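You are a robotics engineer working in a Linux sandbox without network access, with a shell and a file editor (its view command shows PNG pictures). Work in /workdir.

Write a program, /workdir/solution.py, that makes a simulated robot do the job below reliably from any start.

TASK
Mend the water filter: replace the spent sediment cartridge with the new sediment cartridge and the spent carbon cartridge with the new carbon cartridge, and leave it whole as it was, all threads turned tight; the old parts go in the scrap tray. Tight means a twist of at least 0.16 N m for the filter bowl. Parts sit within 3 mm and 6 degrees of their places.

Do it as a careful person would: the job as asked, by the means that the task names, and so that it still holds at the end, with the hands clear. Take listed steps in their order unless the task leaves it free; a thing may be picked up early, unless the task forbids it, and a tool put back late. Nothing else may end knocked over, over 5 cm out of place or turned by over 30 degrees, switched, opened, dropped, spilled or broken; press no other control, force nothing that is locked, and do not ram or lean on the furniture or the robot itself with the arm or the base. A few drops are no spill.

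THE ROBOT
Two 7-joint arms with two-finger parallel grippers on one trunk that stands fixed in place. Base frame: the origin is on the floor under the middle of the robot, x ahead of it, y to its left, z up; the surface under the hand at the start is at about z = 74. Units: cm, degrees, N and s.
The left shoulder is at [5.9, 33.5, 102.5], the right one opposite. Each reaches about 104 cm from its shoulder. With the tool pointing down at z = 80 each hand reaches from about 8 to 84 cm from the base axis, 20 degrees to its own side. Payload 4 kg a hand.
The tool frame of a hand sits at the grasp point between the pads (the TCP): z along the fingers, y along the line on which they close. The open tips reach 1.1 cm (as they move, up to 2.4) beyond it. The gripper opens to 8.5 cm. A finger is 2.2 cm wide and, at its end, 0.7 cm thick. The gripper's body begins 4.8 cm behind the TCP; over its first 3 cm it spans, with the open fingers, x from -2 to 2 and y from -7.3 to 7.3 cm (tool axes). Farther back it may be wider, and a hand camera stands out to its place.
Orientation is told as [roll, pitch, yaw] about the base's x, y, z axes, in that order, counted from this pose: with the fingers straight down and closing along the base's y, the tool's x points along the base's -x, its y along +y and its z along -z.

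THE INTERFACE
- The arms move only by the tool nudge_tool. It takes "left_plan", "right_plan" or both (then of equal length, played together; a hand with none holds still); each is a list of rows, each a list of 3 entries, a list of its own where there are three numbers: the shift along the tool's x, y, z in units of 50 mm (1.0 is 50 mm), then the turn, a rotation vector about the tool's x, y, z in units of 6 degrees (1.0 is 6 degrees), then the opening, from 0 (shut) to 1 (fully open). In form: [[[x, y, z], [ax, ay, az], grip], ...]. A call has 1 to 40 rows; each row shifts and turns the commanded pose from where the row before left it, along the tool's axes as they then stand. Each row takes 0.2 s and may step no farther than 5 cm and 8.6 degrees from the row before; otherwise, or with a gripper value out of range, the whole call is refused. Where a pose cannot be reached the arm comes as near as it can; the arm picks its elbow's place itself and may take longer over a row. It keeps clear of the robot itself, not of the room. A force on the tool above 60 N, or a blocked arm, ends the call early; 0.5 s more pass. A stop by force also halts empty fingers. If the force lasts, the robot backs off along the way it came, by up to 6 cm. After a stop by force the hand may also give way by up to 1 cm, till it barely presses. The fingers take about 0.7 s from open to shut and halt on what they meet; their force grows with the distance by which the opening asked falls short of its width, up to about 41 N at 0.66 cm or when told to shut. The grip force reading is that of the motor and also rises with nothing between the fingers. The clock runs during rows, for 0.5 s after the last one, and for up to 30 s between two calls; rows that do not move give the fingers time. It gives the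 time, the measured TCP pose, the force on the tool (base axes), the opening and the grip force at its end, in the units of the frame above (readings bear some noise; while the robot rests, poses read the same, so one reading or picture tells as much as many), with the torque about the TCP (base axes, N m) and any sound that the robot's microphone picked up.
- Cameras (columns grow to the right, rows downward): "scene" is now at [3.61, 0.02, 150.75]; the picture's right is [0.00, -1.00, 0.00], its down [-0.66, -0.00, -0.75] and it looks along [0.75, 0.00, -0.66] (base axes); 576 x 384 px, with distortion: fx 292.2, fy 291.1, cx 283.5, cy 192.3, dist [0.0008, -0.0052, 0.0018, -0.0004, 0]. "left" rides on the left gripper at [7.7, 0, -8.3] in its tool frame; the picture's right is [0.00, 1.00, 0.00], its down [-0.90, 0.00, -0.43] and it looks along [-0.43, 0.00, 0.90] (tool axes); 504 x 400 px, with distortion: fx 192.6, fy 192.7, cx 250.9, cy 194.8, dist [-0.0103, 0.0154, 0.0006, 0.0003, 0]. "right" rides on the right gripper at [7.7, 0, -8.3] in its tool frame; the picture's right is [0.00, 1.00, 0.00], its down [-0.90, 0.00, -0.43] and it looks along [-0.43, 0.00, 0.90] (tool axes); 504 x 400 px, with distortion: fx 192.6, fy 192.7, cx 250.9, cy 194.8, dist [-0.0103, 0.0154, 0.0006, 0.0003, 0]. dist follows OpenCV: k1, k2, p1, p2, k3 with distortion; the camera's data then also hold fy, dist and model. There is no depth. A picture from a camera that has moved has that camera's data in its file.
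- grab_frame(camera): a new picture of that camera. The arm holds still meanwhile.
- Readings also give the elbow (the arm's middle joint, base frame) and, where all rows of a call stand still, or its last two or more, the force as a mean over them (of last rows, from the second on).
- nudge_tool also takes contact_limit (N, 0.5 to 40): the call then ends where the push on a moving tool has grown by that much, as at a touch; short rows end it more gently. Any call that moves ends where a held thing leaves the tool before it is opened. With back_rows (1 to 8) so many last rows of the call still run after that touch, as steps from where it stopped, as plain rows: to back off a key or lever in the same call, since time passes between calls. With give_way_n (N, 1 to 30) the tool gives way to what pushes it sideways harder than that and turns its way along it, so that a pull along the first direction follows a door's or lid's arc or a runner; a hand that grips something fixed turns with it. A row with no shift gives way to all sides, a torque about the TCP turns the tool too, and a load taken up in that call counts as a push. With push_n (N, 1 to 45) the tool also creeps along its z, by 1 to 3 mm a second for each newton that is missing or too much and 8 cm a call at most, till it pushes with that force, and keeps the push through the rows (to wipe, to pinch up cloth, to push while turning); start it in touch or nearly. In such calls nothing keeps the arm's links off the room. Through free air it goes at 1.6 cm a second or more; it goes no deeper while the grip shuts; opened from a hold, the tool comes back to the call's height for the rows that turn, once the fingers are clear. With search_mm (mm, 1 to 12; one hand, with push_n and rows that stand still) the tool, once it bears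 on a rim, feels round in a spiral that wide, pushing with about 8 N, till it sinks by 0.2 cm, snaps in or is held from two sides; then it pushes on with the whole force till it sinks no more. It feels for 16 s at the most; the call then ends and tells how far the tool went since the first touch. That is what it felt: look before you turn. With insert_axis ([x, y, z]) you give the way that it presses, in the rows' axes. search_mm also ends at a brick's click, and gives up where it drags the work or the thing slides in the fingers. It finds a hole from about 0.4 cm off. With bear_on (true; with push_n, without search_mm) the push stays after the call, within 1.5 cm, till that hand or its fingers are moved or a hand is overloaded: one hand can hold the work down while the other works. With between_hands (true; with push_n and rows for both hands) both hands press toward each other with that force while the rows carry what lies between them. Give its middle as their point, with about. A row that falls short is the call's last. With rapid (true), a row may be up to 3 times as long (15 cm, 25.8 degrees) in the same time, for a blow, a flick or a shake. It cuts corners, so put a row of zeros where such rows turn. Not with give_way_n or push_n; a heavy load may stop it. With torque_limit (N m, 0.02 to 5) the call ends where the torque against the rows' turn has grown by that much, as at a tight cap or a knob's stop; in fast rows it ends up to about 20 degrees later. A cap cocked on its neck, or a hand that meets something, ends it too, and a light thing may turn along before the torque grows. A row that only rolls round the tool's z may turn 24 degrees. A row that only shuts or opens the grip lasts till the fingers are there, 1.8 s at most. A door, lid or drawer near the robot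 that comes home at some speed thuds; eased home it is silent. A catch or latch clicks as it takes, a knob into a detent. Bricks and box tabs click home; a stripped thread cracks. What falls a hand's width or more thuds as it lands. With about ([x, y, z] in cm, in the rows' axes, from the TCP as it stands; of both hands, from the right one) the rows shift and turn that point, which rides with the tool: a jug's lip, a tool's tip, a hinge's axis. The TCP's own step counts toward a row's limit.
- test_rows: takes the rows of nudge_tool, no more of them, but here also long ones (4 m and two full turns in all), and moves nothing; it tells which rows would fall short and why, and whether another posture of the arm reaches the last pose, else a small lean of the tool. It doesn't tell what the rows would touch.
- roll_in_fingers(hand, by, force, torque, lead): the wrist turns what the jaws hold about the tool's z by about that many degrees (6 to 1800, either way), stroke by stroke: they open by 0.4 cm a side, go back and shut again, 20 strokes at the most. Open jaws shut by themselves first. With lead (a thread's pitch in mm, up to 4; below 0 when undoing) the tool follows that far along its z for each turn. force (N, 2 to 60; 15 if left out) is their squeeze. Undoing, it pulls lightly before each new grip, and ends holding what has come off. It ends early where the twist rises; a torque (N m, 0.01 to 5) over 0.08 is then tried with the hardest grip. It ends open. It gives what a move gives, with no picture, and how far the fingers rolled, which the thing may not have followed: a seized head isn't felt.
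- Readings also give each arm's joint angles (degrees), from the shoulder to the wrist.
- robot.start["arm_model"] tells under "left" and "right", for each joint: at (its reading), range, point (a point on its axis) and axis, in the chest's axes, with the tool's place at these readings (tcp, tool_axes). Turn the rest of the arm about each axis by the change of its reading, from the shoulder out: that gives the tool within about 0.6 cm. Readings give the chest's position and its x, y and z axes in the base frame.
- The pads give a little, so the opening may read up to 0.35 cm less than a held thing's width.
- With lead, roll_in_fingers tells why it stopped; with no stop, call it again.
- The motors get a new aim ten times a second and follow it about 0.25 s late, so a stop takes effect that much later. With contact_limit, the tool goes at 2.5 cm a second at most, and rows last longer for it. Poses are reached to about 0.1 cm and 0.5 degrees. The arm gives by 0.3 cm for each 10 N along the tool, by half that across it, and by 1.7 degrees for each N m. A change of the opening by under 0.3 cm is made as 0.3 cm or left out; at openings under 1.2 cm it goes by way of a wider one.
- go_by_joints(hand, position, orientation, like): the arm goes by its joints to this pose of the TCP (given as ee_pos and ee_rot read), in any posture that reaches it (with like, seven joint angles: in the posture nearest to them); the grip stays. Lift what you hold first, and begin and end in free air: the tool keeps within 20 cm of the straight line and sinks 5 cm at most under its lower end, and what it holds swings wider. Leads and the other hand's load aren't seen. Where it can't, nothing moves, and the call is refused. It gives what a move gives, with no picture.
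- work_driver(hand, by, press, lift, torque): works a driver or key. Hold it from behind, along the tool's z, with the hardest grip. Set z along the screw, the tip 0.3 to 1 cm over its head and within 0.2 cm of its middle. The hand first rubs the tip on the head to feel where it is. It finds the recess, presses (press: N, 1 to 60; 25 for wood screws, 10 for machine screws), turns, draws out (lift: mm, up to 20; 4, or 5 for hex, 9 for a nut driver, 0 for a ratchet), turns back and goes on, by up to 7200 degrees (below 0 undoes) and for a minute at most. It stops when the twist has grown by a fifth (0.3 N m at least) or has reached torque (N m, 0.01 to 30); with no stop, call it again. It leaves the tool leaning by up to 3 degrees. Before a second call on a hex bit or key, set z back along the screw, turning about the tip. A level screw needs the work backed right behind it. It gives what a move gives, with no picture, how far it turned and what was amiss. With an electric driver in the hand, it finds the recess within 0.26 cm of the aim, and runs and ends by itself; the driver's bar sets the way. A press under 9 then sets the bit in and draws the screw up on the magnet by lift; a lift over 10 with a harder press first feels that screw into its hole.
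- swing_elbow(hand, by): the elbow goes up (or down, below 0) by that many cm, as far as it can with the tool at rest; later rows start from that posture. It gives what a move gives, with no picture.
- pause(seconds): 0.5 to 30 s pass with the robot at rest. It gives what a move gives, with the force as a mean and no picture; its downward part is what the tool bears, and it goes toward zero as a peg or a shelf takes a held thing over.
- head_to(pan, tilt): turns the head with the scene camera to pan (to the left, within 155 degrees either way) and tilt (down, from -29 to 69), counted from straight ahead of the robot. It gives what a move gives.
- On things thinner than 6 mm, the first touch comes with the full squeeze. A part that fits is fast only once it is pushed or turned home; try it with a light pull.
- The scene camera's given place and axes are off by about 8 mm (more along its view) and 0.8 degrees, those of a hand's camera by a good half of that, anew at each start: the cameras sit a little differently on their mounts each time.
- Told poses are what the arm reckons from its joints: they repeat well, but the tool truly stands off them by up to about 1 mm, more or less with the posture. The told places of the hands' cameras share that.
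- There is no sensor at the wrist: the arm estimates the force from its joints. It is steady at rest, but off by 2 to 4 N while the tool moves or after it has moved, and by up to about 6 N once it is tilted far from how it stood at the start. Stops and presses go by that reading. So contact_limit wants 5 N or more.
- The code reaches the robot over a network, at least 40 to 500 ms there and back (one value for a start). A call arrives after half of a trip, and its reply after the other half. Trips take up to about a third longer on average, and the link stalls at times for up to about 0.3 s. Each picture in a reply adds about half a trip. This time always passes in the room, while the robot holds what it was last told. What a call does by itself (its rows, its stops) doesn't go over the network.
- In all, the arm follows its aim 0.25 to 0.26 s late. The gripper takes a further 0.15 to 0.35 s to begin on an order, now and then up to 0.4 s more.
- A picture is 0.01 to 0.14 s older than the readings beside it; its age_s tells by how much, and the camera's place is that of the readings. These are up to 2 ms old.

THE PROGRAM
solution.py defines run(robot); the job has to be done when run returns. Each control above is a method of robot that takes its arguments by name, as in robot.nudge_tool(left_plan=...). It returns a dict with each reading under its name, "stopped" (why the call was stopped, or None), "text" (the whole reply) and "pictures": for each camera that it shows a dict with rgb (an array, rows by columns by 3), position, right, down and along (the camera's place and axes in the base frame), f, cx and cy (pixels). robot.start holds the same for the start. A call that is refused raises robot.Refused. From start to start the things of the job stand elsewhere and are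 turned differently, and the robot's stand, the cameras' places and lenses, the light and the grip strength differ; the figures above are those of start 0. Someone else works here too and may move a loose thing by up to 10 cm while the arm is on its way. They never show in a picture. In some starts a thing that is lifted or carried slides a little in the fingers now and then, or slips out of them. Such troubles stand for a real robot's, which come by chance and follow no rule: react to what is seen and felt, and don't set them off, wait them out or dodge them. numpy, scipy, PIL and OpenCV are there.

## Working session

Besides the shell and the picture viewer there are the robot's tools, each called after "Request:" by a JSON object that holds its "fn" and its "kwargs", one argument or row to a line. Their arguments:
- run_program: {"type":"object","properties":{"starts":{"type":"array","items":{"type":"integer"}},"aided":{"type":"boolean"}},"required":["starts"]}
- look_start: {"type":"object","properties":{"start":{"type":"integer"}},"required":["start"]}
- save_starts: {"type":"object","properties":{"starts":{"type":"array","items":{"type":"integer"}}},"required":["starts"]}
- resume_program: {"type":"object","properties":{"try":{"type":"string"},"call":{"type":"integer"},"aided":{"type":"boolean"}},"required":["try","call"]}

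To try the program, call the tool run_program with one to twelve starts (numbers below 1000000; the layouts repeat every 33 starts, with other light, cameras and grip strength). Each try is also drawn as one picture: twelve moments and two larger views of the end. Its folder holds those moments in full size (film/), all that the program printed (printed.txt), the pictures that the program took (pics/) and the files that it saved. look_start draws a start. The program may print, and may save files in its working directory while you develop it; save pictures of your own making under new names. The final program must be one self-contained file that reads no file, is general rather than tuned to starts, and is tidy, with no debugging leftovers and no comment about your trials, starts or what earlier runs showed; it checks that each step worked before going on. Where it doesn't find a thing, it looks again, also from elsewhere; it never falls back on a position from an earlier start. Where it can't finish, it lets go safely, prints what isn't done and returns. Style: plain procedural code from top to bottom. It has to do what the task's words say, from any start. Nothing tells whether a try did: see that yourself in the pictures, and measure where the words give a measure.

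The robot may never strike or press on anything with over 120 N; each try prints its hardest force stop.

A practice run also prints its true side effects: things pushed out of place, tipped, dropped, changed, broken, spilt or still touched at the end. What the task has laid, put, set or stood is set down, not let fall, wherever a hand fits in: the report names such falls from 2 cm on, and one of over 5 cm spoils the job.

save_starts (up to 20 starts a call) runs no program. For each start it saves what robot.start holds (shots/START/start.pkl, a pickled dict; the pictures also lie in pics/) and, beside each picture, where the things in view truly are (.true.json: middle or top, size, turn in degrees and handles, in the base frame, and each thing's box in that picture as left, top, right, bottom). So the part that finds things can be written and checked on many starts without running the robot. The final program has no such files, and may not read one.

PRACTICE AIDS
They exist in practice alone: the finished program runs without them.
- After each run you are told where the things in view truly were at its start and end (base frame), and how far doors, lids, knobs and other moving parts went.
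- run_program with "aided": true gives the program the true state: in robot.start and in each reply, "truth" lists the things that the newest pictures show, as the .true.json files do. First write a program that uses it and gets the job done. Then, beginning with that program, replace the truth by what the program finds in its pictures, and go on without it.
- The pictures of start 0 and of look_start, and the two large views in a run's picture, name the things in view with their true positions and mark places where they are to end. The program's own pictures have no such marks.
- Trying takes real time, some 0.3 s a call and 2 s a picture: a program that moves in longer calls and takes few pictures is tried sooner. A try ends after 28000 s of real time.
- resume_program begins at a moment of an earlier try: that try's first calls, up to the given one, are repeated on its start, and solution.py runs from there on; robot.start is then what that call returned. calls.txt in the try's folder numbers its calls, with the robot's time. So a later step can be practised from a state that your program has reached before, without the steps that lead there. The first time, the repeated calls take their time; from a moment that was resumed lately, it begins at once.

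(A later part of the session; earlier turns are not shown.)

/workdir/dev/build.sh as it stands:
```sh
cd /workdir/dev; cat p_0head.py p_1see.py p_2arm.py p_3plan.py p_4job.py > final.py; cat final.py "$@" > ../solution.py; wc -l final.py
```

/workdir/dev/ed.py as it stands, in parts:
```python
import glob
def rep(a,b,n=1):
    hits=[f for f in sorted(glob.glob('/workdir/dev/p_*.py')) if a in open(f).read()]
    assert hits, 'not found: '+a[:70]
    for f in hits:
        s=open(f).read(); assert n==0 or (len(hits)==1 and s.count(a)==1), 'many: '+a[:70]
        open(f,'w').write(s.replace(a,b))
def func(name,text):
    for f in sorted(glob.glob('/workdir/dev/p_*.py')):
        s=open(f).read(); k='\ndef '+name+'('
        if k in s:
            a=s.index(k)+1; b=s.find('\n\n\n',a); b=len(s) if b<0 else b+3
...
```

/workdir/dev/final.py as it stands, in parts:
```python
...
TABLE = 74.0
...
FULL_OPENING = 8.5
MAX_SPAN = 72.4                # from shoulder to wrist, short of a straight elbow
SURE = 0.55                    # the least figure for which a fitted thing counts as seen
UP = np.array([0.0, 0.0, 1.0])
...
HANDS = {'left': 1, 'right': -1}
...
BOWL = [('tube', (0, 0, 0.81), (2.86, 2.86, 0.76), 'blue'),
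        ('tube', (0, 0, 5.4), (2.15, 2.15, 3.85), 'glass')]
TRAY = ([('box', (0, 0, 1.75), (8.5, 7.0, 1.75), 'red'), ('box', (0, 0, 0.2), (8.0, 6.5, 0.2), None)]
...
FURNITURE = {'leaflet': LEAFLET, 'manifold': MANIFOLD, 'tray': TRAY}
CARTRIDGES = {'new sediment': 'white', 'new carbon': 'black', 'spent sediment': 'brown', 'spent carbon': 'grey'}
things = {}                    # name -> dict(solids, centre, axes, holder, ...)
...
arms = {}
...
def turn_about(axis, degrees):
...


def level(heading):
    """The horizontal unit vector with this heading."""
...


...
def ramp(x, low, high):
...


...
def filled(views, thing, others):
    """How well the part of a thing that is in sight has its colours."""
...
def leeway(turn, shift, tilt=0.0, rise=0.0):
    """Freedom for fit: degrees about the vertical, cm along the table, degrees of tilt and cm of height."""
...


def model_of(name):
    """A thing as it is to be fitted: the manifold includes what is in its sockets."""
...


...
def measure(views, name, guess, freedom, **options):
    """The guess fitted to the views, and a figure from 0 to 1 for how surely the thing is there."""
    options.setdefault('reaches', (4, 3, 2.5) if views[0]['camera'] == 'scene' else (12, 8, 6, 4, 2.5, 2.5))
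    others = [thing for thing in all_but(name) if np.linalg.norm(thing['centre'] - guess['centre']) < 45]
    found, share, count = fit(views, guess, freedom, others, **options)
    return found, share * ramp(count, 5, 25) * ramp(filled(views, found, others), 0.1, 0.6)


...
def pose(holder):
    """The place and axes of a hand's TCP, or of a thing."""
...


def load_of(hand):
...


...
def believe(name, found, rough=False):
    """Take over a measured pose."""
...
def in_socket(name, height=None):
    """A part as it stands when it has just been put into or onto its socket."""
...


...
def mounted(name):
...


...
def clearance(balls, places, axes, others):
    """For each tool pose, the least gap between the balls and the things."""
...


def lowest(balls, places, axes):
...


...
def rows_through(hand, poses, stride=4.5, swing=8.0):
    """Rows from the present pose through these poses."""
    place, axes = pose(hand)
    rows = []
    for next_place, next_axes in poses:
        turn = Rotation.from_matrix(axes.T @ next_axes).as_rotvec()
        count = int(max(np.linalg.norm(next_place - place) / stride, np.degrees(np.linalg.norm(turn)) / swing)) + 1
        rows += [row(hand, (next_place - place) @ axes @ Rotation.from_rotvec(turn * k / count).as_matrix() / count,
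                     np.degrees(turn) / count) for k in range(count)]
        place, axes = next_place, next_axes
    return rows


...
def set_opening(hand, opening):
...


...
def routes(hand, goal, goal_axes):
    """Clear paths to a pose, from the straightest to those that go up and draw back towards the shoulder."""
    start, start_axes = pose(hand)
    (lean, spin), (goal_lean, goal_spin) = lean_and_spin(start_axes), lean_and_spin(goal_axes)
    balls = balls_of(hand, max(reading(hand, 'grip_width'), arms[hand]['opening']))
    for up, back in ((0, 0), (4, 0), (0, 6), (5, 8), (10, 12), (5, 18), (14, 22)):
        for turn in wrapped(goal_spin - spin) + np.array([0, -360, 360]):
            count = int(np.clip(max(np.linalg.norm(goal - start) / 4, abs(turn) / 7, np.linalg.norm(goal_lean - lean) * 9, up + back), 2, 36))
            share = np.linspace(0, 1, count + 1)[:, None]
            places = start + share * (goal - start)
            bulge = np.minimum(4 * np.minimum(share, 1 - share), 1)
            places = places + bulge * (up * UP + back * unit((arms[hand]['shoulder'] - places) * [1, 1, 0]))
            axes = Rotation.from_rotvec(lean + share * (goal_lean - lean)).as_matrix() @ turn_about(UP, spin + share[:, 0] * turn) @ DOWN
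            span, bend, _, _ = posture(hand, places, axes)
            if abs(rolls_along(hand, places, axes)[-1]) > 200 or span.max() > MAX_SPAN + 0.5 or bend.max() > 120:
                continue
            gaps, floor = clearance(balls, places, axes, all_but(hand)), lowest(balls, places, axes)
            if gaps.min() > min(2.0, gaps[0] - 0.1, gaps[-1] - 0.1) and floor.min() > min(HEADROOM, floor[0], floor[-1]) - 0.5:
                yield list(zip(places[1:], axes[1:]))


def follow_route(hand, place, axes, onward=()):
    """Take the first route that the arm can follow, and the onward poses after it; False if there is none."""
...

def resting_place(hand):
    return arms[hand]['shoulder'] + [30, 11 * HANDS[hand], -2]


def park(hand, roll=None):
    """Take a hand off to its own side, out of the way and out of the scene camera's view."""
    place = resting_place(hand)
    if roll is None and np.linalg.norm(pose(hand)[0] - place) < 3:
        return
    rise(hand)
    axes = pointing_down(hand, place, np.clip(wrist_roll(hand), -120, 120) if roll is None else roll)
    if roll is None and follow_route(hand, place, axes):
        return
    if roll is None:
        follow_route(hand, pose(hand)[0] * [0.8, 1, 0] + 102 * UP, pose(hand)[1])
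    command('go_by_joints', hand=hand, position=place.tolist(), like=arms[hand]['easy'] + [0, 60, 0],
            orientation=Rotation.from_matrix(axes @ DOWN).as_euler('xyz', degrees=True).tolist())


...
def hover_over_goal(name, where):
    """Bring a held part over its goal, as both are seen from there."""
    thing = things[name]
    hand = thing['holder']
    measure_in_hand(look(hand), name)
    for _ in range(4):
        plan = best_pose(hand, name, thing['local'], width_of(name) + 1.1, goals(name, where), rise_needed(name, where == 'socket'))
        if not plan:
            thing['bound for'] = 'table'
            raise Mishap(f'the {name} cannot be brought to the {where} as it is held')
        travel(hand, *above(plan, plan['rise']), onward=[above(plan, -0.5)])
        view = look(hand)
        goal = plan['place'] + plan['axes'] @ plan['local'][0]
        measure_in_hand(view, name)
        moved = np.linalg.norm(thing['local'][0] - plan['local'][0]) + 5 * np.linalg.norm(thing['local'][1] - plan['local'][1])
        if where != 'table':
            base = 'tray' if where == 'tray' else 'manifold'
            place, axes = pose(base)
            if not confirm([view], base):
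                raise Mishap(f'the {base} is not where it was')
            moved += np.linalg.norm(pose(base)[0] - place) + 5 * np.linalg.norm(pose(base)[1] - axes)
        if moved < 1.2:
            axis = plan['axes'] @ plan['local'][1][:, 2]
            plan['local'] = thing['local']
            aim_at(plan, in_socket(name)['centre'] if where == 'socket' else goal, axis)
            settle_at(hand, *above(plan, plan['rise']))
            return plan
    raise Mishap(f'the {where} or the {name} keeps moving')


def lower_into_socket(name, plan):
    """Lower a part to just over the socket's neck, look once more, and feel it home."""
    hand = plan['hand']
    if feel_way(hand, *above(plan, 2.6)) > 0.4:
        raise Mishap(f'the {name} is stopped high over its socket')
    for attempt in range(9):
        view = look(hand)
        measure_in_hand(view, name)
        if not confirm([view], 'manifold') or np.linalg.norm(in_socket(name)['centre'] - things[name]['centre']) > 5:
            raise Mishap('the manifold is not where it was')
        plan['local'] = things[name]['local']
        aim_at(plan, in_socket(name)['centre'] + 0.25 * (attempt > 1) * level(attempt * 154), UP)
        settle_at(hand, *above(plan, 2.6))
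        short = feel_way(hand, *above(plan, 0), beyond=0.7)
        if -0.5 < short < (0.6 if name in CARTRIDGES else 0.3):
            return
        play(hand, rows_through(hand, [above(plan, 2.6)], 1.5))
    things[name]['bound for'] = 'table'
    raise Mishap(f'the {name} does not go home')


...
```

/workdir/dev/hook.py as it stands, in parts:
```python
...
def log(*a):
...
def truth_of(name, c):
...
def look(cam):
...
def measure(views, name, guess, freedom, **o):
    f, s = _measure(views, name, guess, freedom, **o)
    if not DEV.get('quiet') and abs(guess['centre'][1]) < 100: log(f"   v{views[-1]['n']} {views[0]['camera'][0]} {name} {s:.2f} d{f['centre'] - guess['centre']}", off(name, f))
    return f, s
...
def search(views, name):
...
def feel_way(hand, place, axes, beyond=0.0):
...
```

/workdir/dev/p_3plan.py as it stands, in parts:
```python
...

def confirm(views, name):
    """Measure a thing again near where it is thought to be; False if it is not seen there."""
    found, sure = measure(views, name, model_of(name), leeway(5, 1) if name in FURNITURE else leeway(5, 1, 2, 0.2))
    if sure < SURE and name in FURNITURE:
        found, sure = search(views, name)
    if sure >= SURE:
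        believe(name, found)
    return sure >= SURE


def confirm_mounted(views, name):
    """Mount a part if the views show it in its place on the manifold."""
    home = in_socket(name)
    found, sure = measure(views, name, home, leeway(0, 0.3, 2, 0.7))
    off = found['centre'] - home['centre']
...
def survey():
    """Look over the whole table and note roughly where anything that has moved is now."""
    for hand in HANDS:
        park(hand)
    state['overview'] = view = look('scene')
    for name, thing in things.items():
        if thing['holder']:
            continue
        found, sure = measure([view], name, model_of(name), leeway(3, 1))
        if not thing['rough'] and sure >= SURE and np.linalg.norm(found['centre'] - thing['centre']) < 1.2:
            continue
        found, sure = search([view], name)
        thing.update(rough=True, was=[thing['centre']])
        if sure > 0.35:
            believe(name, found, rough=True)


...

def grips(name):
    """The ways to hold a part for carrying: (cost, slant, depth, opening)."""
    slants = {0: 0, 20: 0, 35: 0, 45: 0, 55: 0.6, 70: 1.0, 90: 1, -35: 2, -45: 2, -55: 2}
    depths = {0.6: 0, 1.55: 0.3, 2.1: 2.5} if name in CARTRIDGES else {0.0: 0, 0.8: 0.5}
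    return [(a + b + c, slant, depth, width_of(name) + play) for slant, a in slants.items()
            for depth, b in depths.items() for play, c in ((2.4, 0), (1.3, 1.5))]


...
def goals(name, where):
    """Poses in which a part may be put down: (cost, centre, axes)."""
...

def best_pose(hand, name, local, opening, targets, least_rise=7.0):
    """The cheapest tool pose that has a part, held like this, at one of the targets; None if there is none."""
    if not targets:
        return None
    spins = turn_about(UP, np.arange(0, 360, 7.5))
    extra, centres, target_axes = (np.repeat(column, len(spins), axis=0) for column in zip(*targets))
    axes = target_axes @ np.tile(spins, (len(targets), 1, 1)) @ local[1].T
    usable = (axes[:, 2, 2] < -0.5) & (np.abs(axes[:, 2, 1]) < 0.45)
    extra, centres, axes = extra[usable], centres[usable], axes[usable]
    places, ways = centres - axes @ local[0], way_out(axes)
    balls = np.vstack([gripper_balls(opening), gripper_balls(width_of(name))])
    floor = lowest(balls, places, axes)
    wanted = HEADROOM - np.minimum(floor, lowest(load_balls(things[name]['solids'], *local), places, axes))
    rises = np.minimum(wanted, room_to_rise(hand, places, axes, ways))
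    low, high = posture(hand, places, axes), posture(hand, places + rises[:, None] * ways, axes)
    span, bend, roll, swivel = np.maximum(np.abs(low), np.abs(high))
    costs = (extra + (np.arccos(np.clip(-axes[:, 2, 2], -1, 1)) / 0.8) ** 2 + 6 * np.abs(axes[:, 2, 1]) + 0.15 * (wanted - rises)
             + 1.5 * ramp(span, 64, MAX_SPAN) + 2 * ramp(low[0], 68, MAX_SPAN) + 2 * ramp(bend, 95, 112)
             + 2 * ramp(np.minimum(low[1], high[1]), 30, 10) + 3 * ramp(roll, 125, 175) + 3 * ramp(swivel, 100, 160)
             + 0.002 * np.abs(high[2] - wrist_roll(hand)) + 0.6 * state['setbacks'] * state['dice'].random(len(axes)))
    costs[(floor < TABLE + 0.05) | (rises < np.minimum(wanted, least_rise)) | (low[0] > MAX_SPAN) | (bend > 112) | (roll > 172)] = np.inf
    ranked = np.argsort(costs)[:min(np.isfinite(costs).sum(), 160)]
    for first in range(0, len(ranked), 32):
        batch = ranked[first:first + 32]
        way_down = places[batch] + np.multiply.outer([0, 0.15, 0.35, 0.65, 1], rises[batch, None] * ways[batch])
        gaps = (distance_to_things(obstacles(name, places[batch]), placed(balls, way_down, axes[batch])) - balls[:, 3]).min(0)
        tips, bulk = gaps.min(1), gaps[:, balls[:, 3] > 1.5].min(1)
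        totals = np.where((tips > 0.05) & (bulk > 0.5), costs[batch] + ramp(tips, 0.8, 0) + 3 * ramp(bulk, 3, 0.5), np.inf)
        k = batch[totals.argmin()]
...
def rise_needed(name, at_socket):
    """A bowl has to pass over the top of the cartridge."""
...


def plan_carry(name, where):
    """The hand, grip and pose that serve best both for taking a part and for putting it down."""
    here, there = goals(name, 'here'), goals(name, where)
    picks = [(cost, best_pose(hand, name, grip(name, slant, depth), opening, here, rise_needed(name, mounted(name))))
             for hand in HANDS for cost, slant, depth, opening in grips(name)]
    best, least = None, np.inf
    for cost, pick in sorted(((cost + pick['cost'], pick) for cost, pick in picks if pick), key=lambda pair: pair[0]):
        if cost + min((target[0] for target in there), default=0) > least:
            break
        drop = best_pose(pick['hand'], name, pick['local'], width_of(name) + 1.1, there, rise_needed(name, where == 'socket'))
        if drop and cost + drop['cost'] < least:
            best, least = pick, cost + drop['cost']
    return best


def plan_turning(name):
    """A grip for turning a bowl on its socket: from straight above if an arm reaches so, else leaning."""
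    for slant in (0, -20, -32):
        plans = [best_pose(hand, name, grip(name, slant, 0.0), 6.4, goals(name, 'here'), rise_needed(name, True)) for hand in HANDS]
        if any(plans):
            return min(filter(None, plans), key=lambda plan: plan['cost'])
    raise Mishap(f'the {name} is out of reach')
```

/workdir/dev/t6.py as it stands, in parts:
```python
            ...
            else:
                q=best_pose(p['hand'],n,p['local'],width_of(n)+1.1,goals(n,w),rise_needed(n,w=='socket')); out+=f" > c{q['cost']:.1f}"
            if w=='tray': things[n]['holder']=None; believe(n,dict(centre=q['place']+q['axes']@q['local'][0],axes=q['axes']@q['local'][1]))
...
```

View /tmp/m.png

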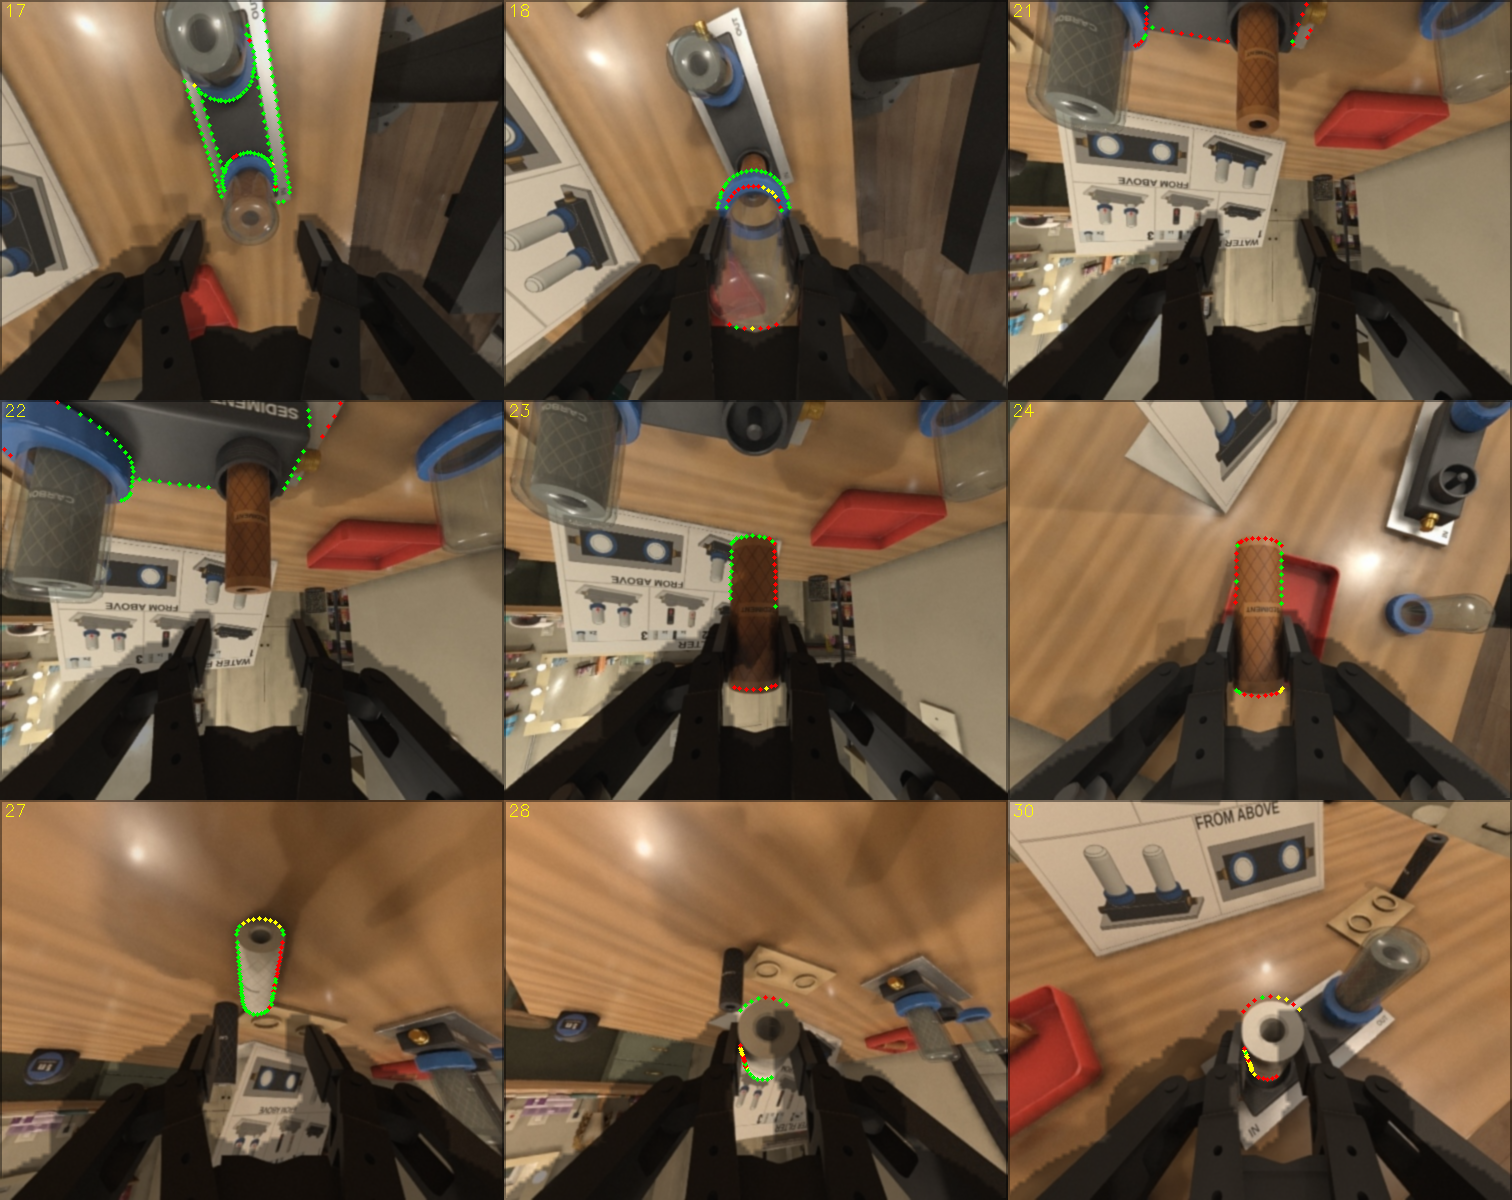

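```bash
cd /workdir/dev; cat > /tmp/e.py <<'E'
import sys; sys.path.insert(0,'/workdir/dev')
from ed import *
rep("('tube', (0, 0, 5.4), (2.15, 2.15, 3.85), 'glass')","('tube', (0, 0, 5.0), (2.15, 2.15, 4.25), 'glass')")
rep("MAX_SPAN = 72.4 ","MAX_CROSSING = 26.0            # how far a hand may reach over to the other one's side\nMAX_SPAN = 72.4 ")
# measure: keep the count
rep('''    return found, share * ramp(count, 5, 25) * ramp(filled(views, found, others), 0.1, 0.6)''',
'''    return dict(found, points_seen=count), share * ramp(count, 5, 25) * ramp(filled(views, found, others), 0.1, 0.6)''')
func('confirm','''
def confirm(views, name):
    """Measure a thing again near where it is thought to be; False if it is not seen there."""
    thing = things[name]
    found, sure = measure(views, name, model_of(name), leeway(5, 1, 2, 0.2) if thing['rough'] and name not in FURNITURE else leeway(5, 1))
    if sure < SURE and name in FURNITURE:
        found, sure = search(views, name)
    if sure < SURE:
        return False
    glimpse = found['points_seen'] < (90 if name in FURNITURE else 30)
    if thing['rough'] or not glimpse or np.linalg.norm(found['centre'] - thing['centre']) > 0.5:
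        believe(name, found)
    return True
''')
rep('''def grips(name):
    """The ways to hold a part for carrying: (cost, slant, depth, opening)."""
    slants = {0: 0, 20: 0, 35: 0, 45: 0, 55: 0.6, 70: 1.0, 90: 1, -35: 2, -45: 2, -55: 2}
''','''def grips(name, where):
    """The ways to hold a part for carrying: (cost, slant, depth, opening).

    For a socket the camera has to see the part's foot and the manifold.
    """
    slants = {0: 0, 20: 0.1, 35: 0.3, 45: 0.7, 55: 2.0}
    if where != 'socket':
        slants.update({70: 2.5, 90: 2.5, -35: 2.5, -45: 2.5, -55: 3})
''')
rep("in grips(name)]","in grips(name, where)]")
rep('''def best_pose(hand, name, local, opening, targets, least_rise=7.0):
    """The cheapest tool pose that has a part, held like this, at one of the targets; None if there is none."""
''','''def best_pose(hand, name, local, opening, targets, where):
    """The cheapest tool pose that has a part, held like this, at one of the targets; None if there is none.

    Where the finger tips would land first, a part may be let go a little above the tray or the table.
    """
''')
rep('''    floor = lowest(balls, places, axes)
    wanted =''','''    early = np.clip(TABLE + 0.55 - lowest(balls, places, axes), 0, 1.2) * (where in ('tray', 'table'))
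    places = places + early[:, None] * UP
    floor = lowest(balls, places, axes)
    crossing = -HANDS[hand] * np.array([places, places - arms[hand]['lengths'][2] * axes[..., 2]])[..., 1]
    least_rise = 9.8 if name not in CARTRIDGES and (where == 'socket' or mounted(name)) else 7.0
    wanted =''')
rep("    costs = (extra + (np.arccos","    costs = (extra + 3 * early + ramp(crossing.max(0), 5, MAX_CROSSING) + (np.arccos")
rep("    costs[(floor < TABLE + 0.05) | (rises < np.minimum(wanted, least_rise)) | (low[0] > MAX_SPAN) | (bend > 112) | (roll > 172)] = np.inf",
"""    costs[(floor < TABLE + 0.05) | (rises < np.minimum(wanted, least_rise)) | (crossing.max(0) > MAX_CROSSING)
          | (low[0] > MAX_SPAN) | (bend > 112) | (roll > 172)] = np.inf""")
func('rise_needed','')
rep("here, rise_needed(name, mounted(name))))","here, 'here'))")
rep("there, rise_needed(name, where == 'socket'))","there, where)")
rep("goals(name, 'here'), rise_needed(name, True))","goals(name, 'here'), 'here')")
rep("goals(name, where), rise_needed(name, where == 'socket'))","goals(name, where), where)")
func('resting_place','''
def resting_place(hand):
    """With a load it lies over the table."""
    if load_of(hand):
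        return np.array([max(things['manifold']['centre'][0] - 4, 50), 35 * HANDS[hand], 98])
    return arms[hand]['shoulder'] + [30, 11 * HANDS[hand], -2]
''')
rep('''            gaps, floor = clearance(''','''            if load_of(hand) and places[:, 0].min() < min(start[0], goal[0], 47) - 1:
                continue
            gaps, floor = clearance(''')
rep('''    if roll is None:
        follow_route(hand, pose(hand)[0] * [0.8, 1, 0] + 102 * UP, pose(hand)[1])''','''    if roll is None and not load_of(hand):
        follow_route(hand, pose(hand)[0] * [0.8, 1, 0] + 102 * UP, pose(hand)[1])''')
rep('''    for attempt in range(9):
        view = look(hand)''','''    across = plan['axes'][:, 1]
    for ahead, aside in ((0, 0), (0.4, 0), (-0.4, 0), (0.2, 0.25), (-0.2, -0.25), (0.8, 0), (-0.8, 0), (0.2, -0.25), (-0.2, 0.25)):
        view = look(hand)''')
rep("in_socket(name)['centre'] + 0.25 * (attempt > 1) * level(attempt * 154), UP)","in_socket(name)['centre'] + ahead * np.cross(across, UP) + aside * across, UP)")
rep('''            place, axes = pose(hand)
            things[name]['holder'] = None
            feel_way(hand, place - (place[2] - TABLE) * UP, axes)
            set_opening(hand, FULL_OPENING)
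''','''            park(hand)
            place, axes = pose(hand)
            feel_way(hand, place - (place[2] - TABLE) * UP, axes)
            things[name]['holder'] = None
            set_opening(hand, FULL_OPENING)
''')
E
python /tmp/e.py; cat >> hook.py <<'E'
def true_axis(t): return turn_about(UP, t['yaw']) @ turn_about([1, 0, 0], t.get('tilt') or 0) @ UP
_mih = measure_in_hand
def measure_in_hand(view, name):
    th = things[name]; before = th['local']; DEV['quiet'] = True; ok = _mih(view, name); DEV['quiet'] = False
    sl = lambda a: np.degrees(np.arctan2(-a[0], -a[2])) if a[2] < 0.3 else np.degrees(np.arctan2(a[0], a[2]))
    p, R = pose(th['holder']); t = truth_of(name, th['centre']); s = ''
    if t:
        a = true_axis(t) @ R; a = a * np.sign(a @ th['local'][1][:, 2]); c = (t['centre'] - p) @ R - (4.88 * a if 'bowl' in name else 0); s = f"true {c} {sl(a):.0f}"
    log(f"   v{view['n']} HAND {ok} was {before[0]} {sl(before[1][:, 2]):.0f} now {th['local'][0]} {sl(th['local'][1][:, 2]):.0f}", s); return ok
E
sed -i 's/{s:.2f} d{f/{s:.2f} n{f["points_seen"]} d{f/; ' hook.py; sed -i "s/n{f\[\"points_seen\"\]}/n{f['points_seen']}/" hook.py; sh build.sh hook.py; cat t6.py; grep -h -A12 '"new carbon cartridge"' ../shots/4/pics/000_scene.true.json | head -30
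```

```text
1410 final.py
exec(open('tv.py').read())
import json,sys
class R: pass
def free_room(view):
    g=np.stack(np.meshgrid(np.arange(48,90,2.),np.arange(-45,45,2.),TABLE,indexing='ij'),-1).reshape(-1,3); return g,np.full(len(g),10.)
def d(p):
    if not p: return 'NONE'
    l=np.degrees(np.arccos(-p['axes'][2,2])); sl=np.degrees(np.arctan2(-p['local'][1][0,2],-p['local'][1][2,2]))
    return f"{p['hand'][0]} c{p['cost']:.1f} s{sl:.0f} l{l:.0f} y{np.degrees(p['axes'][2,1]):.0f} o{p['opening']:.1f} r{p['rise']:.0f}"
for i in (map(int,sys.argv[1:]) if len(sys.argv)>1 else range(33)):
    r=R(); r.start=pickle.load(open(f'../shots/{i}/start.pkl','rb')); things.clear(); set_up(r); state['overview']=None
    T={}
    for f in glob.glob(f'../shots/{i}/pics/*.true.json'):
        t=json.load(open(f)); T.update({x['name']:x for x in (t if isinstance(t,list) else t['things'])})
    m=T['filter manifold']; believe('manifold',dict(centre=np.r_[m['centre'][:2],74.],axes=turn_about(UP,m['yaw'])))
    t=T.get('scrap'); 
    if t: believe('tray',dict(centre=np.r_[t['top'][:2],74.],axes=turn_about(UP,t.get('yaw',0))))
    else: believe('tray',dict(centre=np.r_[70,28,74.],axes=np.eye(3)))
    l=[x for x in T if x.startswith('water')]
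    if l: l=T[l[0]]; believe('leaflet',dict(centre=np.r_[l['centre'][:2],87.2]-2*level(l['yaw']+90),axes=turn_about(UP,l['yaw'])@turn_about([1,0,0],60)))
    for k in SOCKETS:
        t=T.get(f'new {k} cartridge')
        if t: believe('new '+k,dict(centre=np.array(t['centre']),axes=axes_around(taxis(t))))
    out=f'{i}'; t0=time.time()
    for k in SOCKETS:
        b=k+' bowl'; p=plan_turning(b); out+=f'\n  T {d(p)}'
        things[b].update(holder=None); q=best_pose(p['hand'],b,p['local'],5.8,goals(b,'table')); believe(b,dict(centre=q['place']+q['axes']@q['local'][0],axes=np.eye(3)))
        for n,w in (('spent '+k,'tray'),('new '+k,'socket'),(b,'socket')):
            if abs(things[n]['centre'][1])>99: continue
            p=plan_carry(n,w); out+=' | '+d(p)
            if not p: out+=' relay '+d(plan_carry(n,'table'))+str(things[n]['centre'])+str(things[n]['axes'][:,2])
            else:
                q=best_pose(p['hand'],n,p['local'],width_of(n)+1.1,goals(n,w),rise_needed(n,w=='socket')); out+=f" > c{q['cost']:.1f}"
            if w=='tray': things[n]['holder']=None; believe(n,dict(centre=q['place']+q['axes']@q['local'][0],axes=q['axes']@q['local'][1]))
            else: mount(n)
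    print(out,round(time.time()-t0,1))
{"time_s": 0.0, "things": [{"name": "filter manifold", "centre": [54.0, 3.9, 77.1], "size": [23.0, 9.6, 6.2], "yaw": -84.0, "tilt": 0, "foot_top_z": [74.0, 80.2], "box": [235, 193, 303, 225]}, {"name": "new sediment cartridge", "centre": [58.9, -31.9, 75.5], "size": [3.1, 2.9, 9.0], "yaw": 129.0, "tilt": 90, "foot_top_z": [73.4, 77.6], "box": [354, 182, 380, 203]}, {"name": "new carbon cartridge", "centre": [68.2, -29.3, 78.5], "size": [3.1, 2.9, 9.0], "yaw": 147.0, "tilt": 0, "foot_top_z": [74.0, 83.0], "box": [349, 157, 363, 179]}, {"name": "filter bowl", "centre": [53.5, 9.4, 83.5], "size": [5.7, 5.7, 9.8], "yaw": -84.0, "tilt": 0, "foot_top_z": [78.6, 88.3], "box": [241, 181, 260, 211]}, {"name": "filter bowl", "centre": [54.5, -1.5, 83.5], "size": [5.7, 5.7, 9.8], "yaw": -84.0, "tilt": 0, "foot_top_z": [78.6, 88.3], "box": [275, 177, 292, 206]}, {"name": "spent sediment cartridge", "centre": [53.5, 9.4, 82.9], "size": [3.1, 2.9, 9.0], "yaw": -84.0, "tilt": 0, "foot_top_z": [78.4, 87.4], "box": [243, 183, 256, 205]}, {"name": "spent carbon cartridge", "centre": [54.5, -1.5, 82.9], "size": [3.1, 2.9, 9.0], "yaw": -84.0, "tilt": 0, "foot_top_z": [78.4, 87.4], "box": [278, 180, 289, 201]}, {"name": "scrap", "top": [67.8, 35.3, 74.4], "size": [16.4, 13.4], "yaw": -81.0}, {"name": "cartridge board", "centre": [66.1, -20.0, 74.7], "size": [15.0, 8.0, 1.4], "yaw": -78.0, "tilt": 0, "foot_top_z": [74.0, 75.4], "box": [308, 169, 354, 192]}]}
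```

Request:
{"fn": "run_program", "kwargs": {
  "starts": [4,16,7,28],
  "aided": true
}}

```text
start 4: the program ran to its end; ended at 1515 s after 1001 calls; force stops 0; side effects: none; picture: runs/015_start4/film.png
truly, at the start (base frame, cm): filter manifold middle [54.0, 3.9, 77.1], turned -84.0 degrees; new sediment cartridge middle [58.9, -31.9, 75.5], turned 129.0 degrees; new carbon cartridge middle [68.2, -29.3, 78.5], turned 147.0 degrees; filter bowl middle [53.5, 9.4, 83.5], turned -84.0 degrees; filter bowl middle [54.5, -1.5, 83.5], turned -84.0 degrees; spent sediment cartridge middle [53.5, 9.4, 82.9], turned -84.0 degrees; spent carbon cartridge middle [54.5, -1.5, 82.9], turned -84.0 degrees; scrap top [67.8, 35.3, 74.4], turned -81.0 degrees; cartridge board middle [66.1, -20.0, 74.7], turned -78.0 degrees
truly, at the end (base frame, cm): filter manifold middle [54.0, 3.9, 77.1], turned -85.0 degrees; new sediment cartridge middle [53.5, 9.4, 82.9], turned 140.0 degrees; new carbon cartridge middle [54.5, -1.5, 82.9], turned -160.0 degrees; filter bowl middle [53.5, 9.4, 83.5], turned 71.0 degrees; filter bowl middle [54.6, -1.5, 83.3], turned 46.0 degrees; spent sediment cartridge middle [70.8, 34.6, 75.9], turned -6.0 degrees; spent carbon cartridge middle [65.5, 35.0, 75.9], turned 9.0 degrees; scrap top [67.8, 35.3, 74.4], turned -81.0 degrees; scrap tray middle [67.8, 35.3, 75.7], turned -81.0 degrees
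    the new sediment does not go home
    the carbon bowl is nowhere to be seen
    the carbon bowl is nowhere to be seen
    the carbon bowl is nowhere to be seen
    the carbon bowl is nowhere to be seen
    the carbon bowl is nowhere to be seen
    the carbon bowl is nowhere to be seen
    the carbon bowl is nowhere to be seen
    the carbon bowl is nowhere to be seen
Not done: the carbon bowl is not screwed on tight
end 1514.8 cpu 116

start 16: the program ran to its end; ended at 931 s after 473 calls; force stops 0; side effects: none; picture: runs/015_start16/film.png
truly, at the start (base frame, cm): filter manifold middle [65.4, 10.3, 77.1], turned -25.0 degrees; new sediment cartridge middle [73.6, -9.6, 79.3], turned -110.0 degrees; new carbon cartridge middle [80.7, -28.5, 75.5], turned 32.0 degrees; filter bowl middle [60.4, 12.6, 83.5], turned -25.0 degrees; filter bowl middle [70.4, 7.9, 83.5], turned -25.0 degrees; spent sediment cartridge middle [60.4, 12.6, 82.9], turned -25.0 degrees; spent carbon cartridge middle [70.4, 7.9, 82.9], turned -25.0 degrees; scrap top [77.6, 39.1, 74.4], turned -103.0 degrees; cartridge board middle [75.4, -15.6, 74.7], turned -105.0 degrees
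truly, at the end (base frame, cm): filter manifold middle [65.4, 10.3, 77.1], turned -25.0 degrees; new sediment cartridge middle [60.4, 12.6, 82.9], turned -97.0 degrees; new carbon cartridge middle [70.3, 8.0, 82.9], turned -95.0 degrees; filter bowl middle [60.4, 12.6, 83.5], turned 128.0 degrees; filter bowl middle [70.4, 7.9, 83.5], turned 83.0 degrees; spent sediment cartridge middle [75.0, 39.9, 75.9], turned 164.0 degrees; spent carbon cartridge middle [79.6, 38.4, 75.9], turned 152.0 degrees; scrap top [77.6, 39.1, 74.4], turned -103.0 degrees
solution.py:1460: RuntimeWarning: invalid value encountered in arccos
  return f"{p['hand']} c{p['cost']:.1f} slant{np.degrees(np.arctan2(-p['local'][1][0,2],-p['local'][1][2,2])):.0f} lean{np.degrees(np.arccos(-p['axes'][2,2])):.0f} y{np.degrees(p['axes'][2,1]):.0f} o{p['opening']:.1f} r{p['rise']:.0f} {p['place']} post{np.array(posture(p['hand'],p['place'],p['axes'])).round()}"
end 930.6 cpu 25

start 7: the program ran to its end; ended at 878 s after 453 calls; force stops 0; side effects: none; picture: runs/015_start7/film.png
truly, at the start (base frame, cm): filter manifold middle [55.1, 10.5, 77.1], turned -104.0 degrees; new sediment cartridge middle [53.2, -11.8, 75.5], turned -93.0 degrees; new carbon cartridge middle [56.0, -29.1, 75.5], turned -9.0 degrees; filter bowl middle [56.4, 15.8, 83.5], turned -104.0 degrees; filter bowl middle [53.7, 5.1, 83.5], turned -104.0 degrees; spent sediment cartridge middle [56.4, 15.8, 82.9], turned -104.0 degrees; spent carbon cartridge middle [53.7, 5.1, 82.9], turned -104.0 degrees; scrap top [68.2, 39.5, 74.4], turned -91.0 degrees; cartridge board middle [63.0, -16.0, 74.7], turned -90.0 degrees
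truly, at the end (base frame, cm): filter manifold middle [55.1, 10.5, 77.1], turned -104.0 degrees; new sediment cartridge middle [56.4, 15.8, 82.9], turned 80.0 degrees; new carbon cartridge middle [53.7, 5.1, 82.9], turned 21.0 degrees; filter bowl middle [56.4, 15.8, 83.5], turned 96.0 degrees; filter bowl middle [53.7, 5.1, 83.5], turned 48.0 degrees; spent sediment cartridge middle [71.4, 38.6, 75.9], turned 163.0 degrees; spent carbon cartridge middle [65.6, 39.3, 75.9], turned 180.0 degrees; scrap top [68.2, 39.5, 74.4], turned -91.0 degrees; scrap tray middle [68.2, 39.5, 75.7], turned -91.0 degrees
end 877.2 cpu 25

start 28: the program ran to its end; ended at 11190 s after 8346 calls; force stops 0; side effects: none; picture: runs/015_start28/film.png
truly, at the start (base frame, cm): filter manifold middle [55.0, -6.7, 77.1], turned -77.0 degrees; new sediment cartridge middle [55.5, -20.4, 77.4], turned 172.0 degrees; new carbon cartridge middle [67.4, -36.5, 75.5], turned 99.0 degrees; filter bowl middle [53.8, -1.3, 83.5], turned -77.0 degrees; filter bowl middle [56.2, -12.1, 83.5], turned -77.0 degrees; spent sediment cartridge middle [53.8, -1.3, 82.9], turned -77.0 degrees; spent carbon cartridge middle [56.2, -12.1, 82.9], turned -77.0 degrees; scrap top [68.7, 24.1, 74.4], turned -114.0 degrees; cartridge board middle [56.7, -31.6, 74.7], turned -81.0 degrees; scrap tray middle [68.7, 24.1, 75.7], turned -114.0 degrees
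truly, at the end (base frame, cm): filter manifold middle [55.0, -6.7, 77.1], turned -78.0 degrees; new sediment cartridge middle [53.8, -1.3, 82.9], turned 55.0 degrees; new carbon cartridge middle [56.2, -12.0, 82.9], turned -42.0 degrees; filter bowl middle [53.8, -1.3, 83.5], turned 74.0 degrees; filter bowl middle [56.1, -12.1, 83.5], turned 103.0 degrees; spent sediment cartridge middle [71.1, 22.3, 75.9], turned 141.0 degrees; spent carbon cartridge middle [65.9, 25.7, 75.9], turned 152.0 degrees; scrap top [68.5, 24.2, 74.4], turned -114.0 degrees; cartridge board middle [56.7, -31.6, 74.7], turned -81.0 degrees
    the fingers missed the sediment bowl
end 11190.0 cpu 46
```

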